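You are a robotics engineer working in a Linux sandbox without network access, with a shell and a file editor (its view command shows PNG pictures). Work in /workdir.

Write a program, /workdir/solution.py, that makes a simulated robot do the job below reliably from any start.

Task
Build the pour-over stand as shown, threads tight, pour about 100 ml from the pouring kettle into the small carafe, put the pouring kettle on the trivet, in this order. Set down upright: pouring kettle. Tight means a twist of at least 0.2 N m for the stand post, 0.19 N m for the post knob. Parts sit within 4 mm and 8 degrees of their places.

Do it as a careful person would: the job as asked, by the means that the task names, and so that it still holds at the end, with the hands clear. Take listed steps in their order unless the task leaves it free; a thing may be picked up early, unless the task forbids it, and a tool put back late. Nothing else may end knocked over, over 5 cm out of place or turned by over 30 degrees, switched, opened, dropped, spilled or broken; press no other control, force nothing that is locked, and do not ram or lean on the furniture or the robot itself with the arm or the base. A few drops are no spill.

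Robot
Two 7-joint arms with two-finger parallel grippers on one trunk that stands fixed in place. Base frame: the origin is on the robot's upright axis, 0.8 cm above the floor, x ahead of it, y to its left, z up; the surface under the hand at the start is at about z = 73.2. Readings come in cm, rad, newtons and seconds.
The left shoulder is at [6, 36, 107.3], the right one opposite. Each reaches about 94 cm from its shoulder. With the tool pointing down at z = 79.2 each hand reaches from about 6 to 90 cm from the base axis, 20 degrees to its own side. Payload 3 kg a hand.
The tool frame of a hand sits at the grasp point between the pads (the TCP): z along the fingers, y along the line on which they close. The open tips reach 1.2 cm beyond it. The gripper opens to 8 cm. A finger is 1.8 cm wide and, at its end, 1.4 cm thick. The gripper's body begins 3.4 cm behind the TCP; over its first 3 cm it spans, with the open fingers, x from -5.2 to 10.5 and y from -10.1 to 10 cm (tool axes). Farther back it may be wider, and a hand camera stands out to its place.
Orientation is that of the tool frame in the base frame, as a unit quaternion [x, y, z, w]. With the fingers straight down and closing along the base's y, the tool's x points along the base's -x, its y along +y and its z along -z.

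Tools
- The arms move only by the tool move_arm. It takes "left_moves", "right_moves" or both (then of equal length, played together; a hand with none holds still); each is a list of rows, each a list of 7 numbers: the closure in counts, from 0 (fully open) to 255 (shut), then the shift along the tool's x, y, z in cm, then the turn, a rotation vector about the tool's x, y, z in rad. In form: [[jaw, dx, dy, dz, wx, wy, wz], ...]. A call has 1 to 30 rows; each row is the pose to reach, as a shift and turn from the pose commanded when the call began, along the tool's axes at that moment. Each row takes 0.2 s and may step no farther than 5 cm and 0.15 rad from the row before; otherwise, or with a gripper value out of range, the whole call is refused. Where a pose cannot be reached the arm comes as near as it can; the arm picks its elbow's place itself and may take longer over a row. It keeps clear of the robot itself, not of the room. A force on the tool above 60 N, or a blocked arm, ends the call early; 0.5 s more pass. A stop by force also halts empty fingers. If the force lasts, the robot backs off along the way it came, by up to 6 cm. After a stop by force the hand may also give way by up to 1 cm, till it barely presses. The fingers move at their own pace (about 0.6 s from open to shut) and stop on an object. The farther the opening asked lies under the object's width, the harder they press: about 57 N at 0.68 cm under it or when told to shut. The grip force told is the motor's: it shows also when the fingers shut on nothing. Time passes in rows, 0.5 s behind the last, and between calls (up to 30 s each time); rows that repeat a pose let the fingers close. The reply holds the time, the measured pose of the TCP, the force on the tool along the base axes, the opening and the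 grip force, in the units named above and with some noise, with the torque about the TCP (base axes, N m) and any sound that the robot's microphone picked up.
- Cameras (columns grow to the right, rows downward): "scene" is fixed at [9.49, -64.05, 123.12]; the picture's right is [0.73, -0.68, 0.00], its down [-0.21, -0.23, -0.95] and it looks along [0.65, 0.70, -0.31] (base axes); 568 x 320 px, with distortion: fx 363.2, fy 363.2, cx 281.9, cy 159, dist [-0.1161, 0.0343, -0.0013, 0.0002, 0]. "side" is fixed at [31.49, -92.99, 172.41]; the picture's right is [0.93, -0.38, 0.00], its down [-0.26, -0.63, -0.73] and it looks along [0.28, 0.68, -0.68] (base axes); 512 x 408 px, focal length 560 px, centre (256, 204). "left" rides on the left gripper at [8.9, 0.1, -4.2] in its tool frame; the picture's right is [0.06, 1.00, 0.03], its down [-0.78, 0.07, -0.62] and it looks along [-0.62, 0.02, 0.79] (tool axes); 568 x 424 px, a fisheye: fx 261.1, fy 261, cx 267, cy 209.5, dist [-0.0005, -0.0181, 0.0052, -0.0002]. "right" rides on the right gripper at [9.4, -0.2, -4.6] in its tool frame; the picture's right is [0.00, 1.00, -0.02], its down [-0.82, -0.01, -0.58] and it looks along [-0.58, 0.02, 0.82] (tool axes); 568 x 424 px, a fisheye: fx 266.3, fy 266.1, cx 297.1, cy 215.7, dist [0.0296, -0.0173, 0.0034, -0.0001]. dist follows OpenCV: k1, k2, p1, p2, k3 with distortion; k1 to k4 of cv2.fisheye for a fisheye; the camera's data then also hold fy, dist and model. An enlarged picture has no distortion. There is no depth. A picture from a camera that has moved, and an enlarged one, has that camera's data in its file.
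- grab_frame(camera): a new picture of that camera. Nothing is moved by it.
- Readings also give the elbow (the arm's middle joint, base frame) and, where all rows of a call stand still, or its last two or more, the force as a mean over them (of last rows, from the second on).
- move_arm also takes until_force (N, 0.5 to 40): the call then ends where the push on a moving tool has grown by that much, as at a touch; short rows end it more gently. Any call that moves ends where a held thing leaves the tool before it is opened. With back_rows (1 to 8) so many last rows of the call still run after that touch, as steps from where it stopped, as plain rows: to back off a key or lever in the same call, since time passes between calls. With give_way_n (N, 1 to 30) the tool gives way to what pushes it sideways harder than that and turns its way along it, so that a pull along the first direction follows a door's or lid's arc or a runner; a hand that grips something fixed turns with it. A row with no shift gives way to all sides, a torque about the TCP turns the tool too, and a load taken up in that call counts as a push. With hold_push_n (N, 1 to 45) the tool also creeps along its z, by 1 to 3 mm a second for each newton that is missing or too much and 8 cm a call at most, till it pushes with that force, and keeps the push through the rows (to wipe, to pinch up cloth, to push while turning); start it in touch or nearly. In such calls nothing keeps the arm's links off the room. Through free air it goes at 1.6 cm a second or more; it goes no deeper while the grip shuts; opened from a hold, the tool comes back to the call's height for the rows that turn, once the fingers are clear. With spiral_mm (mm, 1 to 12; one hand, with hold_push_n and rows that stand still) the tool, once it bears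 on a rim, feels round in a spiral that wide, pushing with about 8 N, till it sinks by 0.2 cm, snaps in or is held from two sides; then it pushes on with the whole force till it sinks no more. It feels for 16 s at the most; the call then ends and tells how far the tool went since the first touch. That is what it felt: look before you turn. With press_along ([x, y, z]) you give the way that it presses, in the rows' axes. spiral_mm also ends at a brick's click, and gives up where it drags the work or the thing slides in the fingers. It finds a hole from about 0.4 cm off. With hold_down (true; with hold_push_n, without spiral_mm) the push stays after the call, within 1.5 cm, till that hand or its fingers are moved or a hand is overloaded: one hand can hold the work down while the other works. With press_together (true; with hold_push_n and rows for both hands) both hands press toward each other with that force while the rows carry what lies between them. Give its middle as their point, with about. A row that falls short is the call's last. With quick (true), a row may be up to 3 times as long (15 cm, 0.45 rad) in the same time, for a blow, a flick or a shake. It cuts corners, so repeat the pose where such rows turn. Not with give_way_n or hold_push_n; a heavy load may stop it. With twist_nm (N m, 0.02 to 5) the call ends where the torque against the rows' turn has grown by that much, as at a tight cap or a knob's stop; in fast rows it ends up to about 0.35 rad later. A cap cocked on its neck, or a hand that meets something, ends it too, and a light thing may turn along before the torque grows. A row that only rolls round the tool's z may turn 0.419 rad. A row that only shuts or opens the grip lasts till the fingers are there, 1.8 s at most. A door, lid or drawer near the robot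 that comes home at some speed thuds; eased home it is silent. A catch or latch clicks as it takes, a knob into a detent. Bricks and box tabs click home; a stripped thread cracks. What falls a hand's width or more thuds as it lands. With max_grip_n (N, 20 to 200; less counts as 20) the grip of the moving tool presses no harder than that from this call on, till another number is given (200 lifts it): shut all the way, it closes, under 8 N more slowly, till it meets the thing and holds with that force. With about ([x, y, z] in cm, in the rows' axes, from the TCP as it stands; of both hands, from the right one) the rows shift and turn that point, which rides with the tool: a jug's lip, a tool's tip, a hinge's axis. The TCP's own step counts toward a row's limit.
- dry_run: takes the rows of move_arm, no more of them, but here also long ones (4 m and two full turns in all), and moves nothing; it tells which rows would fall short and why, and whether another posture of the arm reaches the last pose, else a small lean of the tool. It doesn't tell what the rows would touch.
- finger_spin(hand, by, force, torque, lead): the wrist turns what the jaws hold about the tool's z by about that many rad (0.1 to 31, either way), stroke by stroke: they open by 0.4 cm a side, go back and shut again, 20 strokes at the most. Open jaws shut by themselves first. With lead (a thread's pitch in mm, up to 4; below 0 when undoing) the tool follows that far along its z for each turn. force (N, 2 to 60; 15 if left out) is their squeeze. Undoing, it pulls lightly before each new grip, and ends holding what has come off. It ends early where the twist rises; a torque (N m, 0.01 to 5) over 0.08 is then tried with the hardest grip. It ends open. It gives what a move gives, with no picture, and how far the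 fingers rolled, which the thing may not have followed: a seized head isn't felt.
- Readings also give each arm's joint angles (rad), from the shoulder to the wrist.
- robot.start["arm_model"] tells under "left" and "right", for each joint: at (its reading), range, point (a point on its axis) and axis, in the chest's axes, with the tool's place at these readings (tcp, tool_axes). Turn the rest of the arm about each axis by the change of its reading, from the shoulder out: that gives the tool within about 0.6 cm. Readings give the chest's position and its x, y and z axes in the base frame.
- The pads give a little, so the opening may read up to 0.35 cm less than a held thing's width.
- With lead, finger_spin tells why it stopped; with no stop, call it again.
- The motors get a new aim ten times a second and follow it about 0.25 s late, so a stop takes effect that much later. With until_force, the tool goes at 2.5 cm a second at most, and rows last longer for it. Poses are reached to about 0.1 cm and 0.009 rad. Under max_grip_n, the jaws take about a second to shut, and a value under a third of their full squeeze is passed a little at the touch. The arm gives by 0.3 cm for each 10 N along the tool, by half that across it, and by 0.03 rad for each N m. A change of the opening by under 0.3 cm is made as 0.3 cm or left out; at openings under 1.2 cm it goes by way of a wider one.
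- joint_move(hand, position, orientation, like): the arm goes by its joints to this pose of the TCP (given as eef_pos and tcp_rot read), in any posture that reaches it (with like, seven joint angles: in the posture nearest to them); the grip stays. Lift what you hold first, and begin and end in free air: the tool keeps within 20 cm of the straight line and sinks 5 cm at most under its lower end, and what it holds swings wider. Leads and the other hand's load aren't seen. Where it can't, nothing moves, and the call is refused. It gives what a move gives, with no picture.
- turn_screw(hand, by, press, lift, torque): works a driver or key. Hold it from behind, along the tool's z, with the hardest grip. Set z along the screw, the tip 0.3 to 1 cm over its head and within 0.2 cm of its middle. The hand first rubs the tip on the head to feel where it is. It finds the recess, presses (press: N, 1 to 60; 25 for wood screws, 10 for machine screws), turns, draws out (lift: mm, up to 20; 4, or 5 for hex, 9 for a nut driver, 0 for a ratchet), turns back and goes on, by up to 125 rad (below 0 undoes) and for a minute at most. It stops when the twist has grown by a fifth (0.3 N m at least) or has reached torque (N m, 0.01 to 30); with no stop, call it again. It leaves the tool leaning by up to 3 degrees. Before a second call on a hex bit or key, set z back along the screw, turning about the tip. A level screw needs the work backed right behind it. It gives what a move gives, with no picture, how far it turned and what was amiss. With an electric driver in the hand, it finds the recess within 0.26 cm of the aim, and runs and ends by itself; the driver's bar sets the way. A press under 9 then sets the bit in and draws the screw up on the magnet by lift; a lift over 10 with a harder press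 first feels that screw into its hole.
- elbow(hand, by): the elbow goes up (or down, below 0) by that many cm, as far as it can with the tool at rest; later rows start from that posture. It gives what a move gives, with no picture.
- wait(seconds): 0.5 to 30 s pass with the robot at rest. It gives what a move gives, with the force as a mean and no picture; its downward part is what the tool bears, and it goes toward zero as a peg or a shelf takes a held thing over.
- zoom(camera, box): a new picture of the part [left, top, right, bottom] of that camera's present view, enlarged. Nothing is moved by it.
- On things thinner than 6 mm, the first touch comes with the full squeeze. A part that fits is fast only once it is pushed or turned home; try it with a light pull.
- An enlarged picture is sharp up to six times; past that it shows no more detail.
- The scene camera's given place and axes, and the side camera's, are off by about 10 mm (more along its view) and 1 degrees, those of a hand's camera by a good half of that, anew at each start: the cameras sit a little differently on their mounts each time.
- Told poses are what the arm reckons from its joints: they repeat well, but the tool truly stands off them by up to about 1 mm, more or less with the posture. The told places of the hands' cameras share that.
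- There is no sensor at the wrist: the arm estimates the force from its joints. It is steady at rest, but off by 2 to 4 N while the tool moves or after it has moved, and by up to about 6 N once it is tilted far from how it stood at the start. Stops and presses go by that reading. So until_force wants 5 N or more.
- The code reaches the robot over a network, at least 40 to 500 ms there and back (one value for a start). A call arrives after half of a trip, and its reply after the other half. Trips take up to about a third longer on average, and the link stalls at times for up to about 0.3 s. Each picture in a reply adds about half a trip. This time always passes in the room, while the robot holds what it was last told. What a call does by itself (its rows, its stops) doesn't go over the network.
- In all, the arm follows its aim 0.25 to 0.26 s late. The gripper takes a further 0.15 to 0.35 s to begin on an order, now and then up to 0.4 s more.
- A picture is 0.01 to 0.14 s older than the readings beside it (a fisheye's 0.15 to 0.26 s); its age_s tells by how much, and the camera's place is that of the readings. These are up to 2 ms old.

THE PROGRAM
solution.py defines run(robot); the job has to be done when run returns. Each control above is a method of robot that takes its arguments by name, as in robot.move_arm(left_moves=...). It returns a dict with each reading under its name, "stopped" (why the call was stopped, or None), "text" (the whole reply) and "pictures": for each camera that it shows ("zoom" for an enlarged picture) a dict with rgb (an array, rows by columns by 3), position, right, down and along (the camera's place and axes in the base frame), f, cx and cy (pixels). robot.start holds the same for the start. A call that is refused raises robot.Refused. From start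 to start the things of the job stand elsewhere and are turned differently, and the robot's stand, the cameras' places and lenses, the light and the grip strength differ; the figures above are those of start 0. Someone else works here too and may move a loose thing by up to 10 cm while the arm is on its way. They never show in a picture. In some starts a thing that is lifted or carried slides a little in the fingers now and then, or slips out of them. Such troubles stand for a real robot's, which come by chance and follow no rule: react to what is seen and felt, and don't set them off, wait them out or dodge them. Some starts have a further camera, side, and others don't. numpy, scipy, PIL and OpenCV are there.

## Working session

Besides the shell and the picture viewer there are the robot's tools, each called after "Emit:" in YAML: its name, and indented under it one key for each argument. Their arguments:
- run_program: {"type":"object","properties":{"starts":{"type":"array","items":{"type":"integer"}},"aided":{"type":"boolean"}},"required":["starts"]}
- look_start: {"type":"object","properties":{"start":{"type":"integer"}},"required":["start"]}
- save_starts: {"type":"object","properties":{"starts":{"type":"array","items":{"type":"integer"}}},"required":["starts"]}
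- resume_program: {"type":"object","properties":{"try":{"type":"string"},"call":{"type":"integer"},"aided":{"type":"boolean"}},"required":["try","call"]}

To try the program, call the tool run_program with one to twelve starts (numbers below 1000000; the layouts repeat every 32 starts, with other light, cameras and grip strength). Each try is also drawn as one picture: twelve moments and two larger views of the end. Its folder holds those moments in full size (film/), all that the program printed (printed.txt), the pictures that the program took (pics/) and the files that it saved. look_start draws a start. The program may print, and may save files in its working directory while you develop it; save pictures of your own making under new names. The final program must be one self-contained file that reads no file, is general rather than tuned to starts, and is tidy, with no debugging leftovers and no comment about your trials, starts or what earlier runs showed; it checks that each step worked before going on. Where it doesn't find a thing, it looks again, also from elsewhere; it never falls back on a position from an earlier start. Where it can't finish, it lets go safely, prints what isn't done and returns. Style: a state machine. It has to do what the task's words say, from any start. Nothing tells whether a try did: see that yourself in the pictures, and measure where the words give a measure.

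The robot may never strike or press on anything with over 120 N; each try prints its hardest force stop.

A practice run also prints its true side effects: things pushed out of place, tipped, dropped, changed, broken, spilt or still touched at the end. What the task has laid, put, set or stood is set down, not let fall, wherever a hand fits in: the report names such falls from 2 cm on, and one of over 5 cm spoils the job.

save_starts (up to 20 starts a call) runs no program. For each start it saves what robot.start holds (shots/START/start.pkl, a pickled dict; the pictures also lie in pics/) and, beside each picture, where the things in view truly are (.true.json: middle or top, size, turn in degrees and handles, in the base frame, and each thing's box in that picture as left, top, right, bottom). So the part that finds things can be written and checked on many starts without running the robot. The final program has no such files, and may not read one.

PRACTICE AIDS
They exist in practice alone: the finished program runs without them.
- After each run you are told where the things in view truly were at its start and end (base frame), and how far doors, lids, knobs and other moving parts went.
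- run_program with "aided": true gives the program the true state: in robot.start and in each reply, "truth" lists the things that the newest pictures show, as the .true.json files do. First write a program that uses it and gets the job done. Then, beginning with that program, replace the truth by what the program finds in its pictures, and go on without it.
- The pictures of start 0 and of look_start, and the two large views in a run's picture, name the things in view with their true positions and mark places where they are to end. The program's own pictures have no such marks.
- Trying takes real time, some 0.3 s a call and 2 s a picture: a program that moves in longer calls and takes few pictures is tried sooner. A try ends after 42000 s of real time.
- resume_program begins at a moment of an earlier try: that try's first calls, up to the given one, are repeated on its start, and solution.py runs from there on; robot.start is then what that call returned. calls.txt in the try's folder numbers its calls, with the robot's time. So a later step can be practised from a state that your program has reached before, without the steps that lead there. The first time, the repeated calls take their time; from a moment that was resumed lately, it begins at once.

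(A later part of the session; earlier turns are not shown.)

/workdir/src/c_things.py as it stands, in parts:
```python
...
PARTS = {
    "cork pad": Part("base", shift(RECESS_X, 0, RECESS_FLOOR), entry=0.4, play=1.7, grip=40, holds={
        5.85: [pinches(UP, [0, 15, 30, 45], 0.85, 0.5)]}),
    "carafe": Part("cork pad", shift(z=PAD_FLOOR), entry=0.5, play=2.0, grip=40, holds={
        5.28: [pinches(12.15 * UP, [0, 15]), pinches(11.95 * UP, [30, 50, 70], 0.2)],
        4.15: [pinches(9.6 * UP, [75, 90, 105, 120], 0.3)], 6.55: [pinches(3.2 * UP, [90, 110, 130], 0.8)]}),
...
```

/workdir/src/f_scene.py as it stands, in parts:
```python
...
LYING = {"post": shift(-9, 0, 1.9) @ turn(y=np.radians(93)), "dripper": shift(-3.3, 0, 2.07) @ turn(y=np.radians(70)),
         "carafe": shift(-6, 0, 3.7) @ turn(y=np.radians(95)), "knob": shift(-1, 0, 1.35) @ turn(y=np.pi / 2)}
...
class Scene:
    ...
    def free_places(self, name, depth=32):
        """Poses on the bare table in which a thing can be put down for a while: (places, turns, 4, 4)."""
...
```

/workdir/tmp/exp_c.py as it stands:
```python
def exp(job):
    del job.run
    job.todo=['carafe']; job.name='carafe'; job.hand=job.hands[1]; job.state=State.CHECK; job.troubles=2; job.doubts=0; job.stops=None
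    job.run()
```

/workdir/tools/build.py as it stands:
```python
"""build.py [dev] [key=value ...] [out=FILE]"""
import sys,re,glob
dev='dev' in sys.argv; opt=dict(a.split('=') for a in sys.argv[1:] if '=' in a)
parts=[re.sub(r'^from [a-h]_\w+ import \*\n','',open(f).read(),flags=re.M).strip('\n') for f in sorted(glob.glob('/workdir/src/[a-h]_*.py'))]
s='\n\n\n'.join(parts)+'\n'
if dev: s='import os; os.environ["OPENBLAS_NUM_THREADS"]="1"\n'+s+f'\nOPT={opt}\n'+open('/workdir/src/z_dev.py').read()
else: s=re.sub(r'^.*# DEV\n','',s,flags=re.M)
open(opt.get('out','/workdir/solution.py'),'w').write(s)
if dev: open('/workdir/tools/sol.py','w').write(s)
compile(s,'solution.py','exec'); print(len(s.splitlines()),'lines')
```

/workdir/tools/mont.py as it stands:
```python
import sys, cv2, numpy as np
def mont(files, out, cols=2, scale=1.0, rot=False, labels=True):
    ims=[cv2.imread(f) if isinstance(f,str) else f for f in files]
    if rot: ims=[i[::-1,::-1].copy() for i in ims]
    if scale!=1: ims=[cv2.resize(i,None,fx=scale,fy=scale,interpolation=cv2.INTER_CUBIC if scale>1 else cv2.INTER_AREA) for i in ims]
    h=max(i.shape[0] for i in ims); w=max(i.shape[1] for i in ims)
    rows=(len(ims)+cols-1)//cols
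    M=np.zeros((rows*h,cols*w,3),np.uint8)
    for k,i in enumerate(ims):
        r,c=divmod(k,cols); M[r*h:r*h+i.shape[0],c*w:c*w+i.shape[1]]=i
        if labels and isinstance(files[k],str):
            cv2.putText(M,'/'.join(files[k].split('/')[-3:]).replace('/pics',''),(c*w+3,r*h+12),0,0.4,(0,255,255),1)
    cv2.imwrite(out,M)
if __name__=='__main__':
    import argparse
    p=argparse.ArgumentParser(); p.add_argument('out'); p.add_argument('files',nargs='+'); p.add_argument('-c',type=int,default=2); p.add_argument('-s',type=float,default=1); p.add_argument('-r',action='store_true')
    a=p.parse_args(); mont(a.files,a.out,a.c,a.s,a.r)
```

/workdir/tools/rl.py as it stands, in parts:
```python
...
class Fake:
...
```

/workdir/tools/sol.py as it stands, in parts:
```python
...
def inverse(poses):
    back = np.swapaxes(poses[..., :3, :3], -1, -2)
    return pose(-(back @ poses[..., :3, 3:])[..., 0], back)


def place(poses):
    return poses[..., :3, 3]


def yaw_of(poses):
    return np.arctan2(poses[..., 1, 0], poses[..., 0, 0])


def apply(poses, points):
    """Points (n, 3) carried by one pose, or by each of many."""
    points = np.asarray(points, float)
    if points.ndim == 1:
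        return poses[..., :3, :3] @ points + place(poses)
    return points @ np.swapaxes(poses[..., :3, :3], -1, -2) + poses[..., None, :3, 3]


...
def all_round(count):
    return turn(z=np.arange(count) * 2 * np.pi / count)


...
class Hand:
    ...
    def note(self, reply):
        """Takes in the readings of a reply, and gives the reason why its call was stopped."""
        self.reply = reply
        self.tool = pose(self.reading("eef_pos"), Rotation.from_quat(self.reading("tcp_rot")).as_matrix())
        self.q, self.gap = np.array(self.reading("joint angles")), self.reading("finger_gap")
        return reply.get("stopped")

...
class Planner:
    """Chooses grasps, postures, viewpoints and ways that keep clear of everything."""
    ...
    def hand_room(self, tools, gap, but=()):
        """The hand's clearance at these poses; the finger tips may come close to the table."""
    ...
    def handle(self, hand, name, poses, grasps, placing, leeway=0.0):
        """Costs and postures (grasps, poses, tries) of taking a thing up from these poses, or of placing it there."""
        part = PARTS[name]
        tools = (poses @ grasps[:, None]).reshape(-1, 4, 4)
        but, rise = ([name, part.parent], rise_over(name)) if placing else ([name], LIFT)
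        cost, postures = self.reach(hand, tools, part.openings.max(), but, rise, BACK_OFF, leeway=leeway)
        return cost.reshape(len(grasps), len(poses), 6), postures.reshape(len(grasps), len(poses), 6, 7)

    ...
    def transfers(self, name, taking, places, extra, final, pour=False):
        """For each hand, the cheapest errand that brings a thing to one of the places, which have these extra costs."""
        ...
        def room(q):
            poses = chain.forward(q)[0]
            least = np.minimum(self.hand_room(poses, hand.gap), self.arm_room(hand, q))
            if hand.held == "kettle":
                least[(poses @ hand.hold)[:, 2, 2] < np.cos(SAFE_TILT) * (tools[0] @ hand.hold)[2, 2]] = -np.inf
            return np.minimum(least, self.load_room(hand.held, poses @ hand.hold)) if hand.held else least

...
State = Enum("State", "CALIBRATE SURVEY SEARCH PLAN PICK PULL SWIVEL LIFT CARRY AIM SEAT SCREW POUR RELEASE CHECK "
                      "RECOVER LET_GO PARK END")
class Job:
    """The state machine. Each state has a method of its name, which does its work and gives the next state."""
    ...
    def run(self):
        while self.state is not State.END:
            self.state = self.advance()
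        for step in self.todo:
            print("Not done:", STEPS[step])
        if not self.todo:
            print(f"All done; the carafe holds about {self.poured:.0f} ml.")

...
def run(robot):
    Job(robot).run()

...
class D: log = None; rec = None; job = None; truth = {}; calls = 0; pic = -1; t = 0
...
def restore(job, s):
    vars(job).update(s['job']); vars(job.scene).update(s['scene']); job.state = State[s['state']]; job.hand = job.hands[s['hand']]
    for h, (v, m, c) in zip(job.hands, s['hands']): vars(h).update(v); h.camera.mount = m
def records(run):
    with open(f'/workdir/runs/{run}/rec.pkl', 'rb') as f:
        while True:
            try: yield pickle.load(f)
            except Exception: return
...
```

```bash
cd /workdir; sed -n 140,185p src/f_scene.py; cat runs/093_start412/printed.txt | head -20; grep -n "" runs/093_start412/calls.txt | sed -n 70,135p | cut -c1-110; grep -E "^[A-Z]" runs/094_start412/log.txt | head -40
```

```text
    def refit(self, name, at, pictures, covers, reaches=(0.8, 0.4, 0.2, 0.12)):
        """A resting thing's pose, made to fit the pictures."""
        lying = abs(at[2, 2]) < 0.9
        turns = lying or name in ("base", "kettle") or (name == "brass arm" and name not in self.built)
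        axes = frame(apply(at, self.shapes[name].middle), UP, at[:3, 2 if lying else 0])
        on_thread = name in ("post", "knob") and name not in self.built and at[2, 3] > self.table + 1
        freedom = (2, 2, 0.3 * (lying or on_thread), 0, 0.05 * lying, 0.2 * turns)
        at = fit(self.shapes[name], at, pictures, freedom, covers, axes, reaches)
        if lying and name == "post":  # neither end can lie in the table
            foot, top = np.maximum(apply(at, [0 * UP, POST_SHOULDER * UP]), [-np.inf, -np.inf, self.table + 0.95])
            return frame(foot, top - foot, at[:3, 0])
        return at

    def refit_held(self, name, hold, picture, far=False):
        """The likeness of a thing between the fingers, and how it sits there after a small or a far slide or turn."""
        shape, tool = self.shapes[name], picture.tool
        if far:
            pivot, swing = np.meshgrid(np.arange(-1.2, 1.2, 0.07),
                                       [0] if PARTS[name].round else np.linspace(-0.4, 0.4, 11))
            holds = turn(y=pivot.ravel()) @ turn(*np.outer(hold[:3, 2], swing)) @ hold
            slides = np.mgrid[-2:2:0.3, 0:1, -2:2:0.3].reshape(3, -1).T @ tool[:3, :3].T
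            starts = likeliest(shape, tool @ holds, slides, [picture], 8)
        else:
            starts = [*shift(z=[0, -0.35, -0.7, -1.1, 0.4]) @ tool @ hold,
                      *tool @ turn(y=[-0.25, -0.1, 0.1, 0.25]) @ hold, *tool @ shift(x=[-0.5, 0.5]) @ hold]
            if name == "carafe":  # the pads don't square up a thing that they hold by its rim
                starts += [*tool @ turn(*0.045 * heading(np.arange(8) * np.pi / 4).T) @ hold]
        poses = [fit(shape, start, [picture], (0.1, 0.03, 0.2, 0.01, 0.04, 0.03), (), tool, (0.3, 0.15, 0.08))
                 for start in starts]
        merit = [(self.likeness(name, at, [picture], ()) or 0) * (1 - 0.03 * min(np.sqrt(k), 3))
                 for k, at in enumerate(poses)]
        seen = inverse(tool) @ poses[np.argmax(merit)]
        if name == "carafe" and unit(place(picture.camera.mount)) @ hold[:3, 2] > 0.9:
            seen = seen @ shift(z=(inverse(seen) @ hold)[2, 3])  # seen from its end, glass doesn't show its distance
        return max(merit), seen

    def moved(self, pictures, covers=()):
        """The loose things that should be in plain sight in the pictures, but are not where they were seen."""
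        names = []
        for name in (name for name in LOOSE if name in self.poses and name not in self.built):
            hull, hiding = apply(self.poses[name], self.shapes[name].hull), [*self.solids(name), *covers]
            showing = [picture for picture in pictures if in_sight(picture, hull, hiding).mean() > 0.7]
            at = self.refit(name, self.poses[name], showing, hiding, (0.5, 0.25))
            likeness = self.likeness(name, at, showing, hiding)
            if (likeness or 2) < 1.1: dev("around", name=name, like=likeness)  # DEV
            if likeness is not None and likeness < 0.8:
Trouble in CARRY: the left hand did not arrive: stopped (left hand): the held thing left the tool; the commanded pose is now the measured one
Trouble in PLAN: no way was found to take the carafe
Trouble in PLAN: no way was found to take the carafe
Trouble in PLAN: no way was found to take the carafe
Trouble in PLAN: no way was found to take the carafe
Trouble in PLAN: no way was found to take the carafe
Trouble in PLAN: no way was found to take the carafe
Trouble in PLAN: no way was found to take the carafe
Not done: stand the carafe on the pad
Not done: screw the post onto the base
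Not done: put the brass arm on the post
Not done: screw the knob onto the post
Not done: set the dripper in the ring
Not done: pour 100 ml into the carafe
Not done: put the kettle on the trivet
70:70 110.5 s zoom
71:71 113.7 s move_arm
72:72 114.8 s joint_move
73:73 117.6 s joint_move
74:74 119.1 s move_arm
75:75 119.3 s grab_frame
76:76 119.5 s grab_frame
77:77 119.9 s zoom
78:78 123.1 s move_arm
79:79 123.2 s zoom
80:80 126.4 s move_arm
81:81 128.0 s move_arm
82:82 130.5 s move_arm
83:83 130.6 s zoom
84:84 132.6 s joint_move
85:85 134.0 s move_arm
86:86 135.5 s move_arm
87:87 136.5 s move_arm
88:88 138.1 s joint_move
89:89 138.9 s move_arm
90:90 139.1 s zoom
91:91 139.9 s move_arm
92:92 143.5 s joint_move
93:93 144.4 s move_arm
94:94 144.5 s zoom
95:95 148.9 s move_arm
96:96 150.0 s move_arm
97:97 151.6 s joint_move
98:98 152.4 s move_arm
99:99 152.6 s zoom
100:100 153.4 s move_arm
101:101 156.3 s joint_move
102:102 157.1 s move_arm
103:103 157.2 s zoom
104:104 161.9 s move_arm
105:105 163.2 s move_arm
106:106 165.4 s joint_move
107:107 166.2 s move_arm
108:108 166.3 s zoom
109:109 167.2 s move_arm
110:110 171.1 s joint_move
111:111 171.9 s move_arm
112:112 172.0 s zoom
113:113 176.5 s move_arm
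114:114 177.7 s move_arm
115:115 180.9 s joint_move
116:116 181.7 s move_arm
117:117 181.8 s zoom
118:118 182.7 s move_arm
119:119 185.5 s joint_move
120:120 186.3 s move_arm
121:121 186.4 s zoom
122:122 191.1 s move_arm
123:123 192.3 s move_arm
124:124 194.5 s joint_move
125:125 195.4 s move_arm
126:126 195.5 s zoom
127:127 196.4 s move_arm
128:128 200.3 s joint_move
129:129 201.1 s move_arm
130:130 201.2 s zoom
131:131 206.2 s move_arm
132:132 207.6 s move_arm
133:133 210.9 s joint_move
134:134 211.7 s move_arm
135:135 211.8 s zoom
CALIBRATE ['cork pad'] left  call 0 t 0.0 cpu 1 cost 0.0
SURVEY ['cork pad'] left  call 16 t 11.4 cpu 4 cost 0.0
SEARCH ['cork pad'] left  call 36 t 39.9 cpu 21 cost 1.0
PLAN ['cork pad'] left  call 36 t 39.9 cpu 21 cost 1.0
PICK ['cork pad'] left  call 36 t 39.9 cpu 22 cost 1.9
LIFT ['cork pad'] left  call 50 t 77.6 cpu 23 cost 1.9
CARRY ['cork pad'] left  call 52 t 80.0 cpu 23 cost 1.9
AIM ['cork pad'] left  call 56 t 87.3 cpu 25 cost 0.8
SEAT ['cork pad'] left  call 62 t 90.6 cpu 25 cost 0.8
RELEASE ['cork pad'] left  call 63 t 94.9 cpu 25 cost 0.8
CHECK ['cork pad'] left  call 65 t 99.4 cpu 25 cost 0.8
PLAN ['carafe'] left  call 66 t 99.4 cpu 26 cost 0.8
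PICK ['carafe'] left  call 66 t 99.4 cpu 27 cost 1.6
LIFT ['carafe'] left  call 77 t 115.0 cpu 28 cost 1.6
CARRY ['carafe'] left  call 79 t 117.4 cpu 28 cost 1.6
AIM ['carafe'] left  call 82 t 121.7 cpu 28 cost 0.8
SEAT ['carafe'] left  call 90 t 126.9 cpu 29 cost 0.8
RELEASE ['carafe'] left  call 91 t 131.2 cpu 29 cost 0.8
CHECK ['carafe'] left  call 93 t 135.6 cpu 29 cost 0.8
All done; the carafe holds about 0 ml.
```

```bash
cd /workdir; cat > tmp/exp_l.py <<'E'
def exp(job):
    del job.run
    s = [r for r in records('094_start412') if r[0] == 'snap' and r[3] == 66][0]
    restore(job, s[2]); [h.note(job.robot.robot.start) for h in job.hands]
    for h in job.hands: h.way_out = None
    job.lost, job.state, job.troubles = ['carafe'], State.SEARCH, 1
    job.run()
E
python tools/build.py dev until=post bad=9 resume=094_start412 exp=exp_l.py
```

```text
2354 lines
```

Emit:
resume_program:
  try: "093_start412"
  call: 87
  aided: true

```text
start 412: the program ran to its end; ended at 233 s after 65 calls; force stops 0; side effects: none; picture: runs/097_start412/film.png
truly, at the start (base frame, cm): cork pad middle [56.7, 24.9, 73.8], turned -96.0 degrees; small carafe middle [68.7, 42.9, 79.3], turned 95.0 degrees; brass arm middle [61.3, 12.6, 74.1], turned -91.0 degrees; cone dripper middle [69.8, 32.2, 76.7], turned -75.0 degrees; stand post middle [60.7, 40.3, 74.5], turned 97.0 degrees; post knob middle [52.8, 34.9, 74.1], turned -96.0 degrees; pouring kettle middle [86.3, -10.7, 78.2], turned -180.0 degrees; trivet top [65.0, -5.2, 73.9], turned -140.0 degrees; trivet middle [65.0, -5.2, 73.5], turned -50.0 degrees
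truly, at the end (base frame, cm): cork pad middle [73.2, 10.7, 75.2], turned -102.0 degrees; small carafe middle [80.0, 47.3, 76.3], turned 134.0 degrees; brass arm middle [61.3, 12.6, 74.1], turned -91.0 degrees; cone dripper middle [69.8, 32.2, 76.7], turned -75.0 degrees; stand post middle [60.7, 40.3, 74.5], turned 97.0 degrees; post knob middle [52.8, 34.9, 74.1], turned -96.0 degrees; pouring kettle middle [86.3, -10.7, 78.2], turned -180.0 degrees; trivet top [65.0, -5.2, 73.9], turned -140.0 degrees
truly, parts that move: sample box inner wall turns from 90 (shut) to 0 (open) degrees: -0 at the start, -0 to -0 on the way, -0 at the end; sample box wall top turns from 90 (shut) to 0 (open) degrees: -0 at the start, -0 to -0 on the way, -0 at the end; sample box front wall turns from 90 (shut) to 0 (open) degrees: -0 at the start, -0 to -0 on the way, -0 at the end; sample box left front ear turns from 90 (shut) to 0 (open) degrees: -0 at the start, -0 to -0 on the way, -0 at the end
Trouble in PLAN: no way was found to take the carafe
Trouble in PLAN: no way was found to take the carafe
Trouble in PLAN: no way was found to take the carafe
Trouble in PLAN: no way was found to take the carafe
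Trouble in PLAN: no way was found to take the carafe
Trouble in PLAN: no way was found to take the carafe
Trouble in PLAN: no way was found to take the carafe
Not done: stand the carafe on the pad
Not done: screw the post onto the base
Not done: put the brass arm on the post
Not done: screw the knob onto the post
Not done: set the dripper in the ring
Not done: pour 100 ml into the carafe
Not done: put the kettle on the trivet
poured 0 cpu 27
```

```bash
cd /workdir; head -12 runs/097_start412/log.txt; grep -n "def job_at" -A10 tools/rl.py; cat > tools/k11.py <<'E'
from sim import *
R=list(records('097_start412')); job=D.job=Job(Fake([r for r in R if r[0]=='start'][0][1])); restore(job,[r for r in R if r[0]=='snap' and r[2]['state']=='PLAN'][0][2])
sc=job.scene; P=job.planner; at=sc.poses['carafe']; ir=inverse(sc.poses['room'])
print('foot',apply(ir@at,[0,0,0]),'mouth',apply(ir@at,[0,0,12]),'leaflet',place(ir@sc.poses['leaflet']),np.degrees(yaw_of(ir@sc.poses['leaflet'])))
part=PARTS['carafe']
for g,w in zip(part.grasps,part.widths):
    T=at@all_round(24)@g; room=P.hand_room(T,8,['carafe']); i=room.argmax()
    c=[P.handle(h,'carafe',at@all_round(24),g[None],False)[0].min() for h in job.hands]
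    print(w,'tilt %.0f'%np.degrees(np.arccos(-g[2,2])),'room %.2f'%room[i],'dir',(ir@T[i])[:3,2],c)
E
cd tools; python k11.py
```

```text
SEARCH ['carafe'] left  call 93 t 136.5 cpu 1 cost 0.0
    search p1 carafe merit=[1.99 1.99 1.98]
SEARCH ['carafe'] left  call 101 t 145.6 cpu 4 cost 0.8
PLAN ['carafe'] left  call 101 t 145.6 cpu 4 cost 0.8
Trouble in PLAN: no way was found to take the carafe
RECOVER ['carafe'] left  call 101 t 145.6 cpu 5 cost 0.8
SEARCH ['carafe'] left  call 102 t 149.8 cpu 5 cost 0.8
    search p3 carafe merit=[1.94 1.93 1.93]
SEARCH ['carafe'] left  call 110 t 157.7 cpu 7 cost 1.3
PLAN ['carafe'] left  call 110 t 157.7 cpu 7 cost 1.3
Trouble in PLAN: no way was found to take the carafe
RECOVER ['carafe'] left  call 110 t 157.7 cpu 8 cost 1.3
10:def job_at(run,call=None,state=None,step=None):
11-    """the Job as it was at the (last) snapshot with this call no., or the first with that state/step"""
12-    snap=None
13-    for r in records(rundir(run)):
14-        if r[0]=='start': st=r[1]
15-        if r[0]=='snap' and (call is None or r[3]==call) and state in (None,r[2]['state']) and step in (None,*r[2]['job']['todo'][:1]):
16-            snap=r
17-            if state or step: break
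18-    job=D.job=Job(Fake(st)); job.scene.shapes=SH.setdefault('s',job.scene.shapes); restore(job,snap[2]); return job
19-def pics(run,idx=None):
20-    Q={}
foot [29.16 -5.98  3.78] mouth [39.47  0.09  2.91] leaflet [ 38.07 -30.25   0.  ] 18.046751787234545
5.28 tilt 0 room -0.73 dir [-0.86 -0.51  0.07] [np.float64(inf), np.float64(inf)]
5.28 tilt 15 room -0.21 dir [-0.78 -0.61 -0.15] [np.float64(inf), np.float64(inf)]
5.28 tilt 0 room -0.73 dir [-0.86 -0.51  0.07] [np.float64(inf), np.float64(inf)]
5.28 tilt 15 room -1.10 dir [-0.81 -0.56 -0.18] [np.float64(inf), np.float64(inf)]
5.28 tilt 30 room -0.37 dir [-0.84 -0.34 -0.42] [np.float64(inf), np.float64(inf)]
5.28 tilt 50 room -0.83 dir [-0.19 -0.97 -0.15] [np.float64(inf), np.float64(inf)]
5.28 tilt 70 room -0.58 dir [-0.58  0.2  -0.79] [np.float64(inf), np.float64(inf)]
5.28 tilt 30 room -0.37 dir [-0.84 -0.34 -0.42] [np.float64(inf), np.float64(inf)]
5.28 tilt 50 room -0.83 dir [-0.19 -0.97 -0.15] [np.float64(inf), np.float64(inf)]
5.28 tilt 70 room -0.58 dir [-0.58  0.2  -0.79] [np.float64(inf), np.float64(inf)]
4.15 tilt 75 room -0.12 dir [ 0.08 -0.74 -0.66] [np.float64(inf), np.float64(inf)]
4.15 tilt 90 room -0.15 dir [ 0.31 -0.64 -0.71] [np.float64(inf), np.float64(inf)]
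4.15 tilt 105 room -0.15 dir [ 0.53 -0.48 -0.7 ] [np.float64(inf), np.float64(inf)]
4.15 tilt 120 room -0.12 dir [ 0.7  -0.3  -0.65] [np.float64(inf), np.float64(inf)]
4.15 tilt 75 room -0.12 dir [ 0.08 -0.74 -0.66] [np.float64(inf), np.float64(inf)]
4.15 tilt 90 room -0.15 dir [ 0.31 -0.64 -0.71] [np.float64(inf), np.float64(inf)]
4.15 tilt 105 room -0.15 dir [ 0.53 -0.48 -0.7 ] [np.float64(inf), np.float64(inf)]
4.15 tilt 120 room -0.12 dir [ 0.7  -0.3  -0.65] [np.float64(inf), np.float64(inf)]
6.55 tilt 90 room -0.39 dir [ 0.31 -0.64 -0.71] [np.float64(inf), np.float64(inf)]
6.55 tilt 110 room -0.72 dir [ 0.59 -0.42 -0.69] [np.float64(inf), np.float64(inf)]
6.55 tilt 130 room -0.51 dir [ 0.5   0.3  -0.81] [np.float64(inf), np.float64(inf)]
6.55 tilt 90 room -0.39 dir [ 0.31 -0.64 -0.71] [np.float64(inf), np.float64(inf)]
6.55 tilt 110 room -0.72 dir [ 0.59 -0.42 -0.69] [np.float64(inf), np.float64(inf)]
6.55 tilt 130 room -0.51 dir [ 0.5   0.3  -0.81] [np.float64(inf), np.float64(inf)]
```

View /workdir/runs/097_start412/film.png

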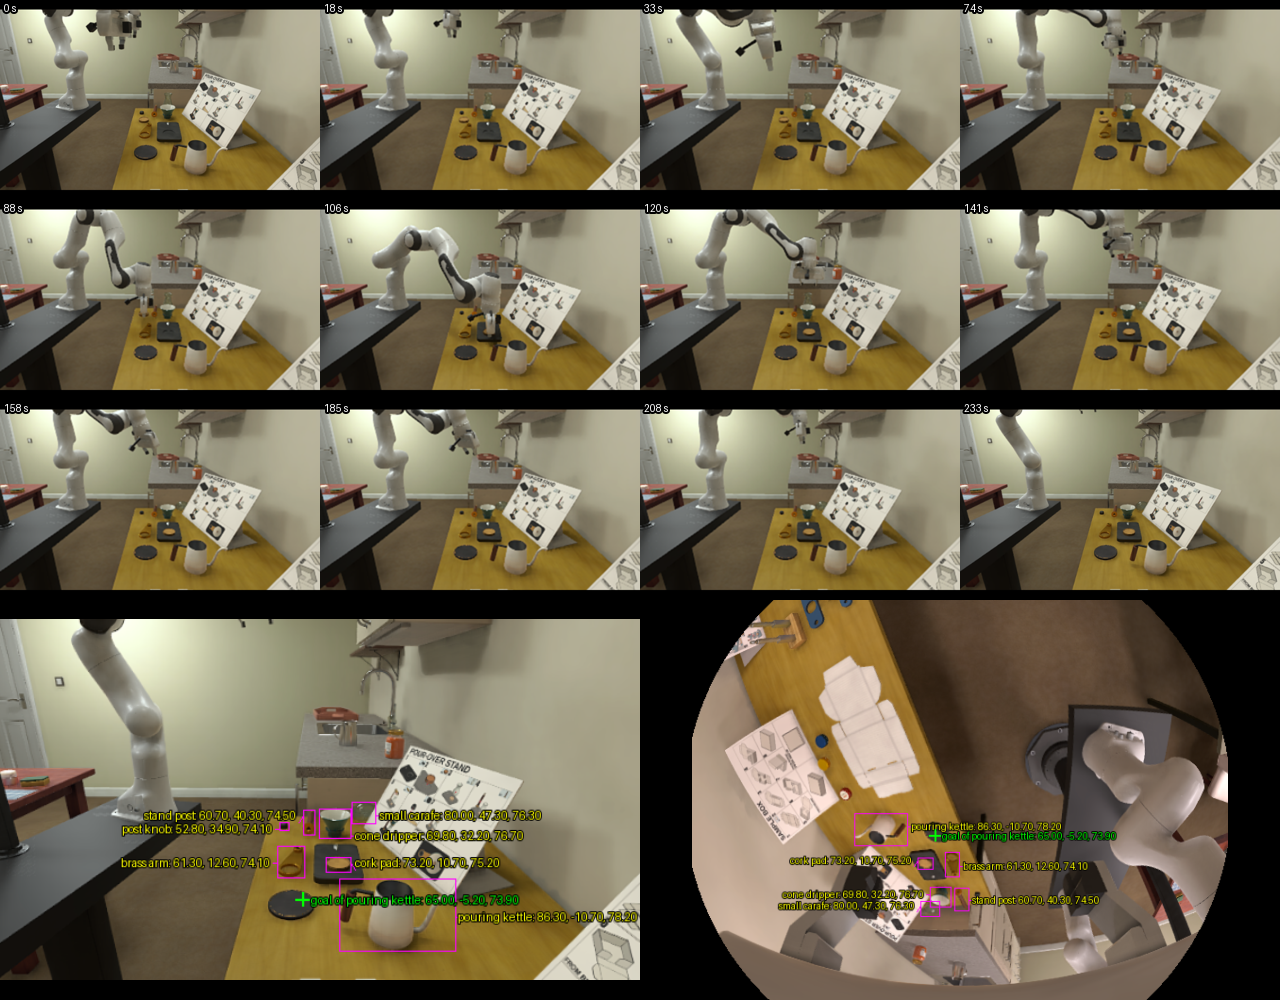

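```bash
cd /workdir; cat > tmp/exp_m.py <<'E'
def exp(job):
    del job.run
    stage = [0]; taking0, next0 = Planner.taking, Planner.next_errand
    def taking(self, name):
        cost, q = taking0(self, name)
        if name == 'carafe' and stage[0] in (1, 2) and abs(self.scene.poses[name][2, 2]) < .5:
            cost[:, PARTS[name].widths != (6.55, 4.15)[stage[0] - 1]] = np.inf
        return cost, q
    def nxt(self, name, pour):
        if name == 'carafe' and stage[0] == 0:
            at = self.scene.poses[name]; t = self.taking(name); t[0][:, ~PARTS[name].for_seat] = np.inf
            self.scene.poses[name] = at @ LYING[name]; places = self.scene.free_places(name); self.scene.poses[name] = at
            places = places[abs(places[:, 0, 2, 2]) < .5]
            edge = (inverse(self.scene.poses['room']) @ places[:, 0])[:, 0, 3]
            e = min(self.transfers(name, t, places, abs(edge - 17) * .3, False), key=lambda e: e.cost)
        else: e = next0(self, name, pour)
        print('   errand', e.name, e.width, round(e.cost, 1), None if e.stops is None else np.round(e.stops[0][2, 2], 1))
        stage[0] += e.name == 'carafe'
        return e
    Planner.taking, Planner.next_errand = taking, nxt
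    job.run()
E
python tools/build.py dev until=post bad=9 exp=exp_m.py
```

```text
2354 lines
```

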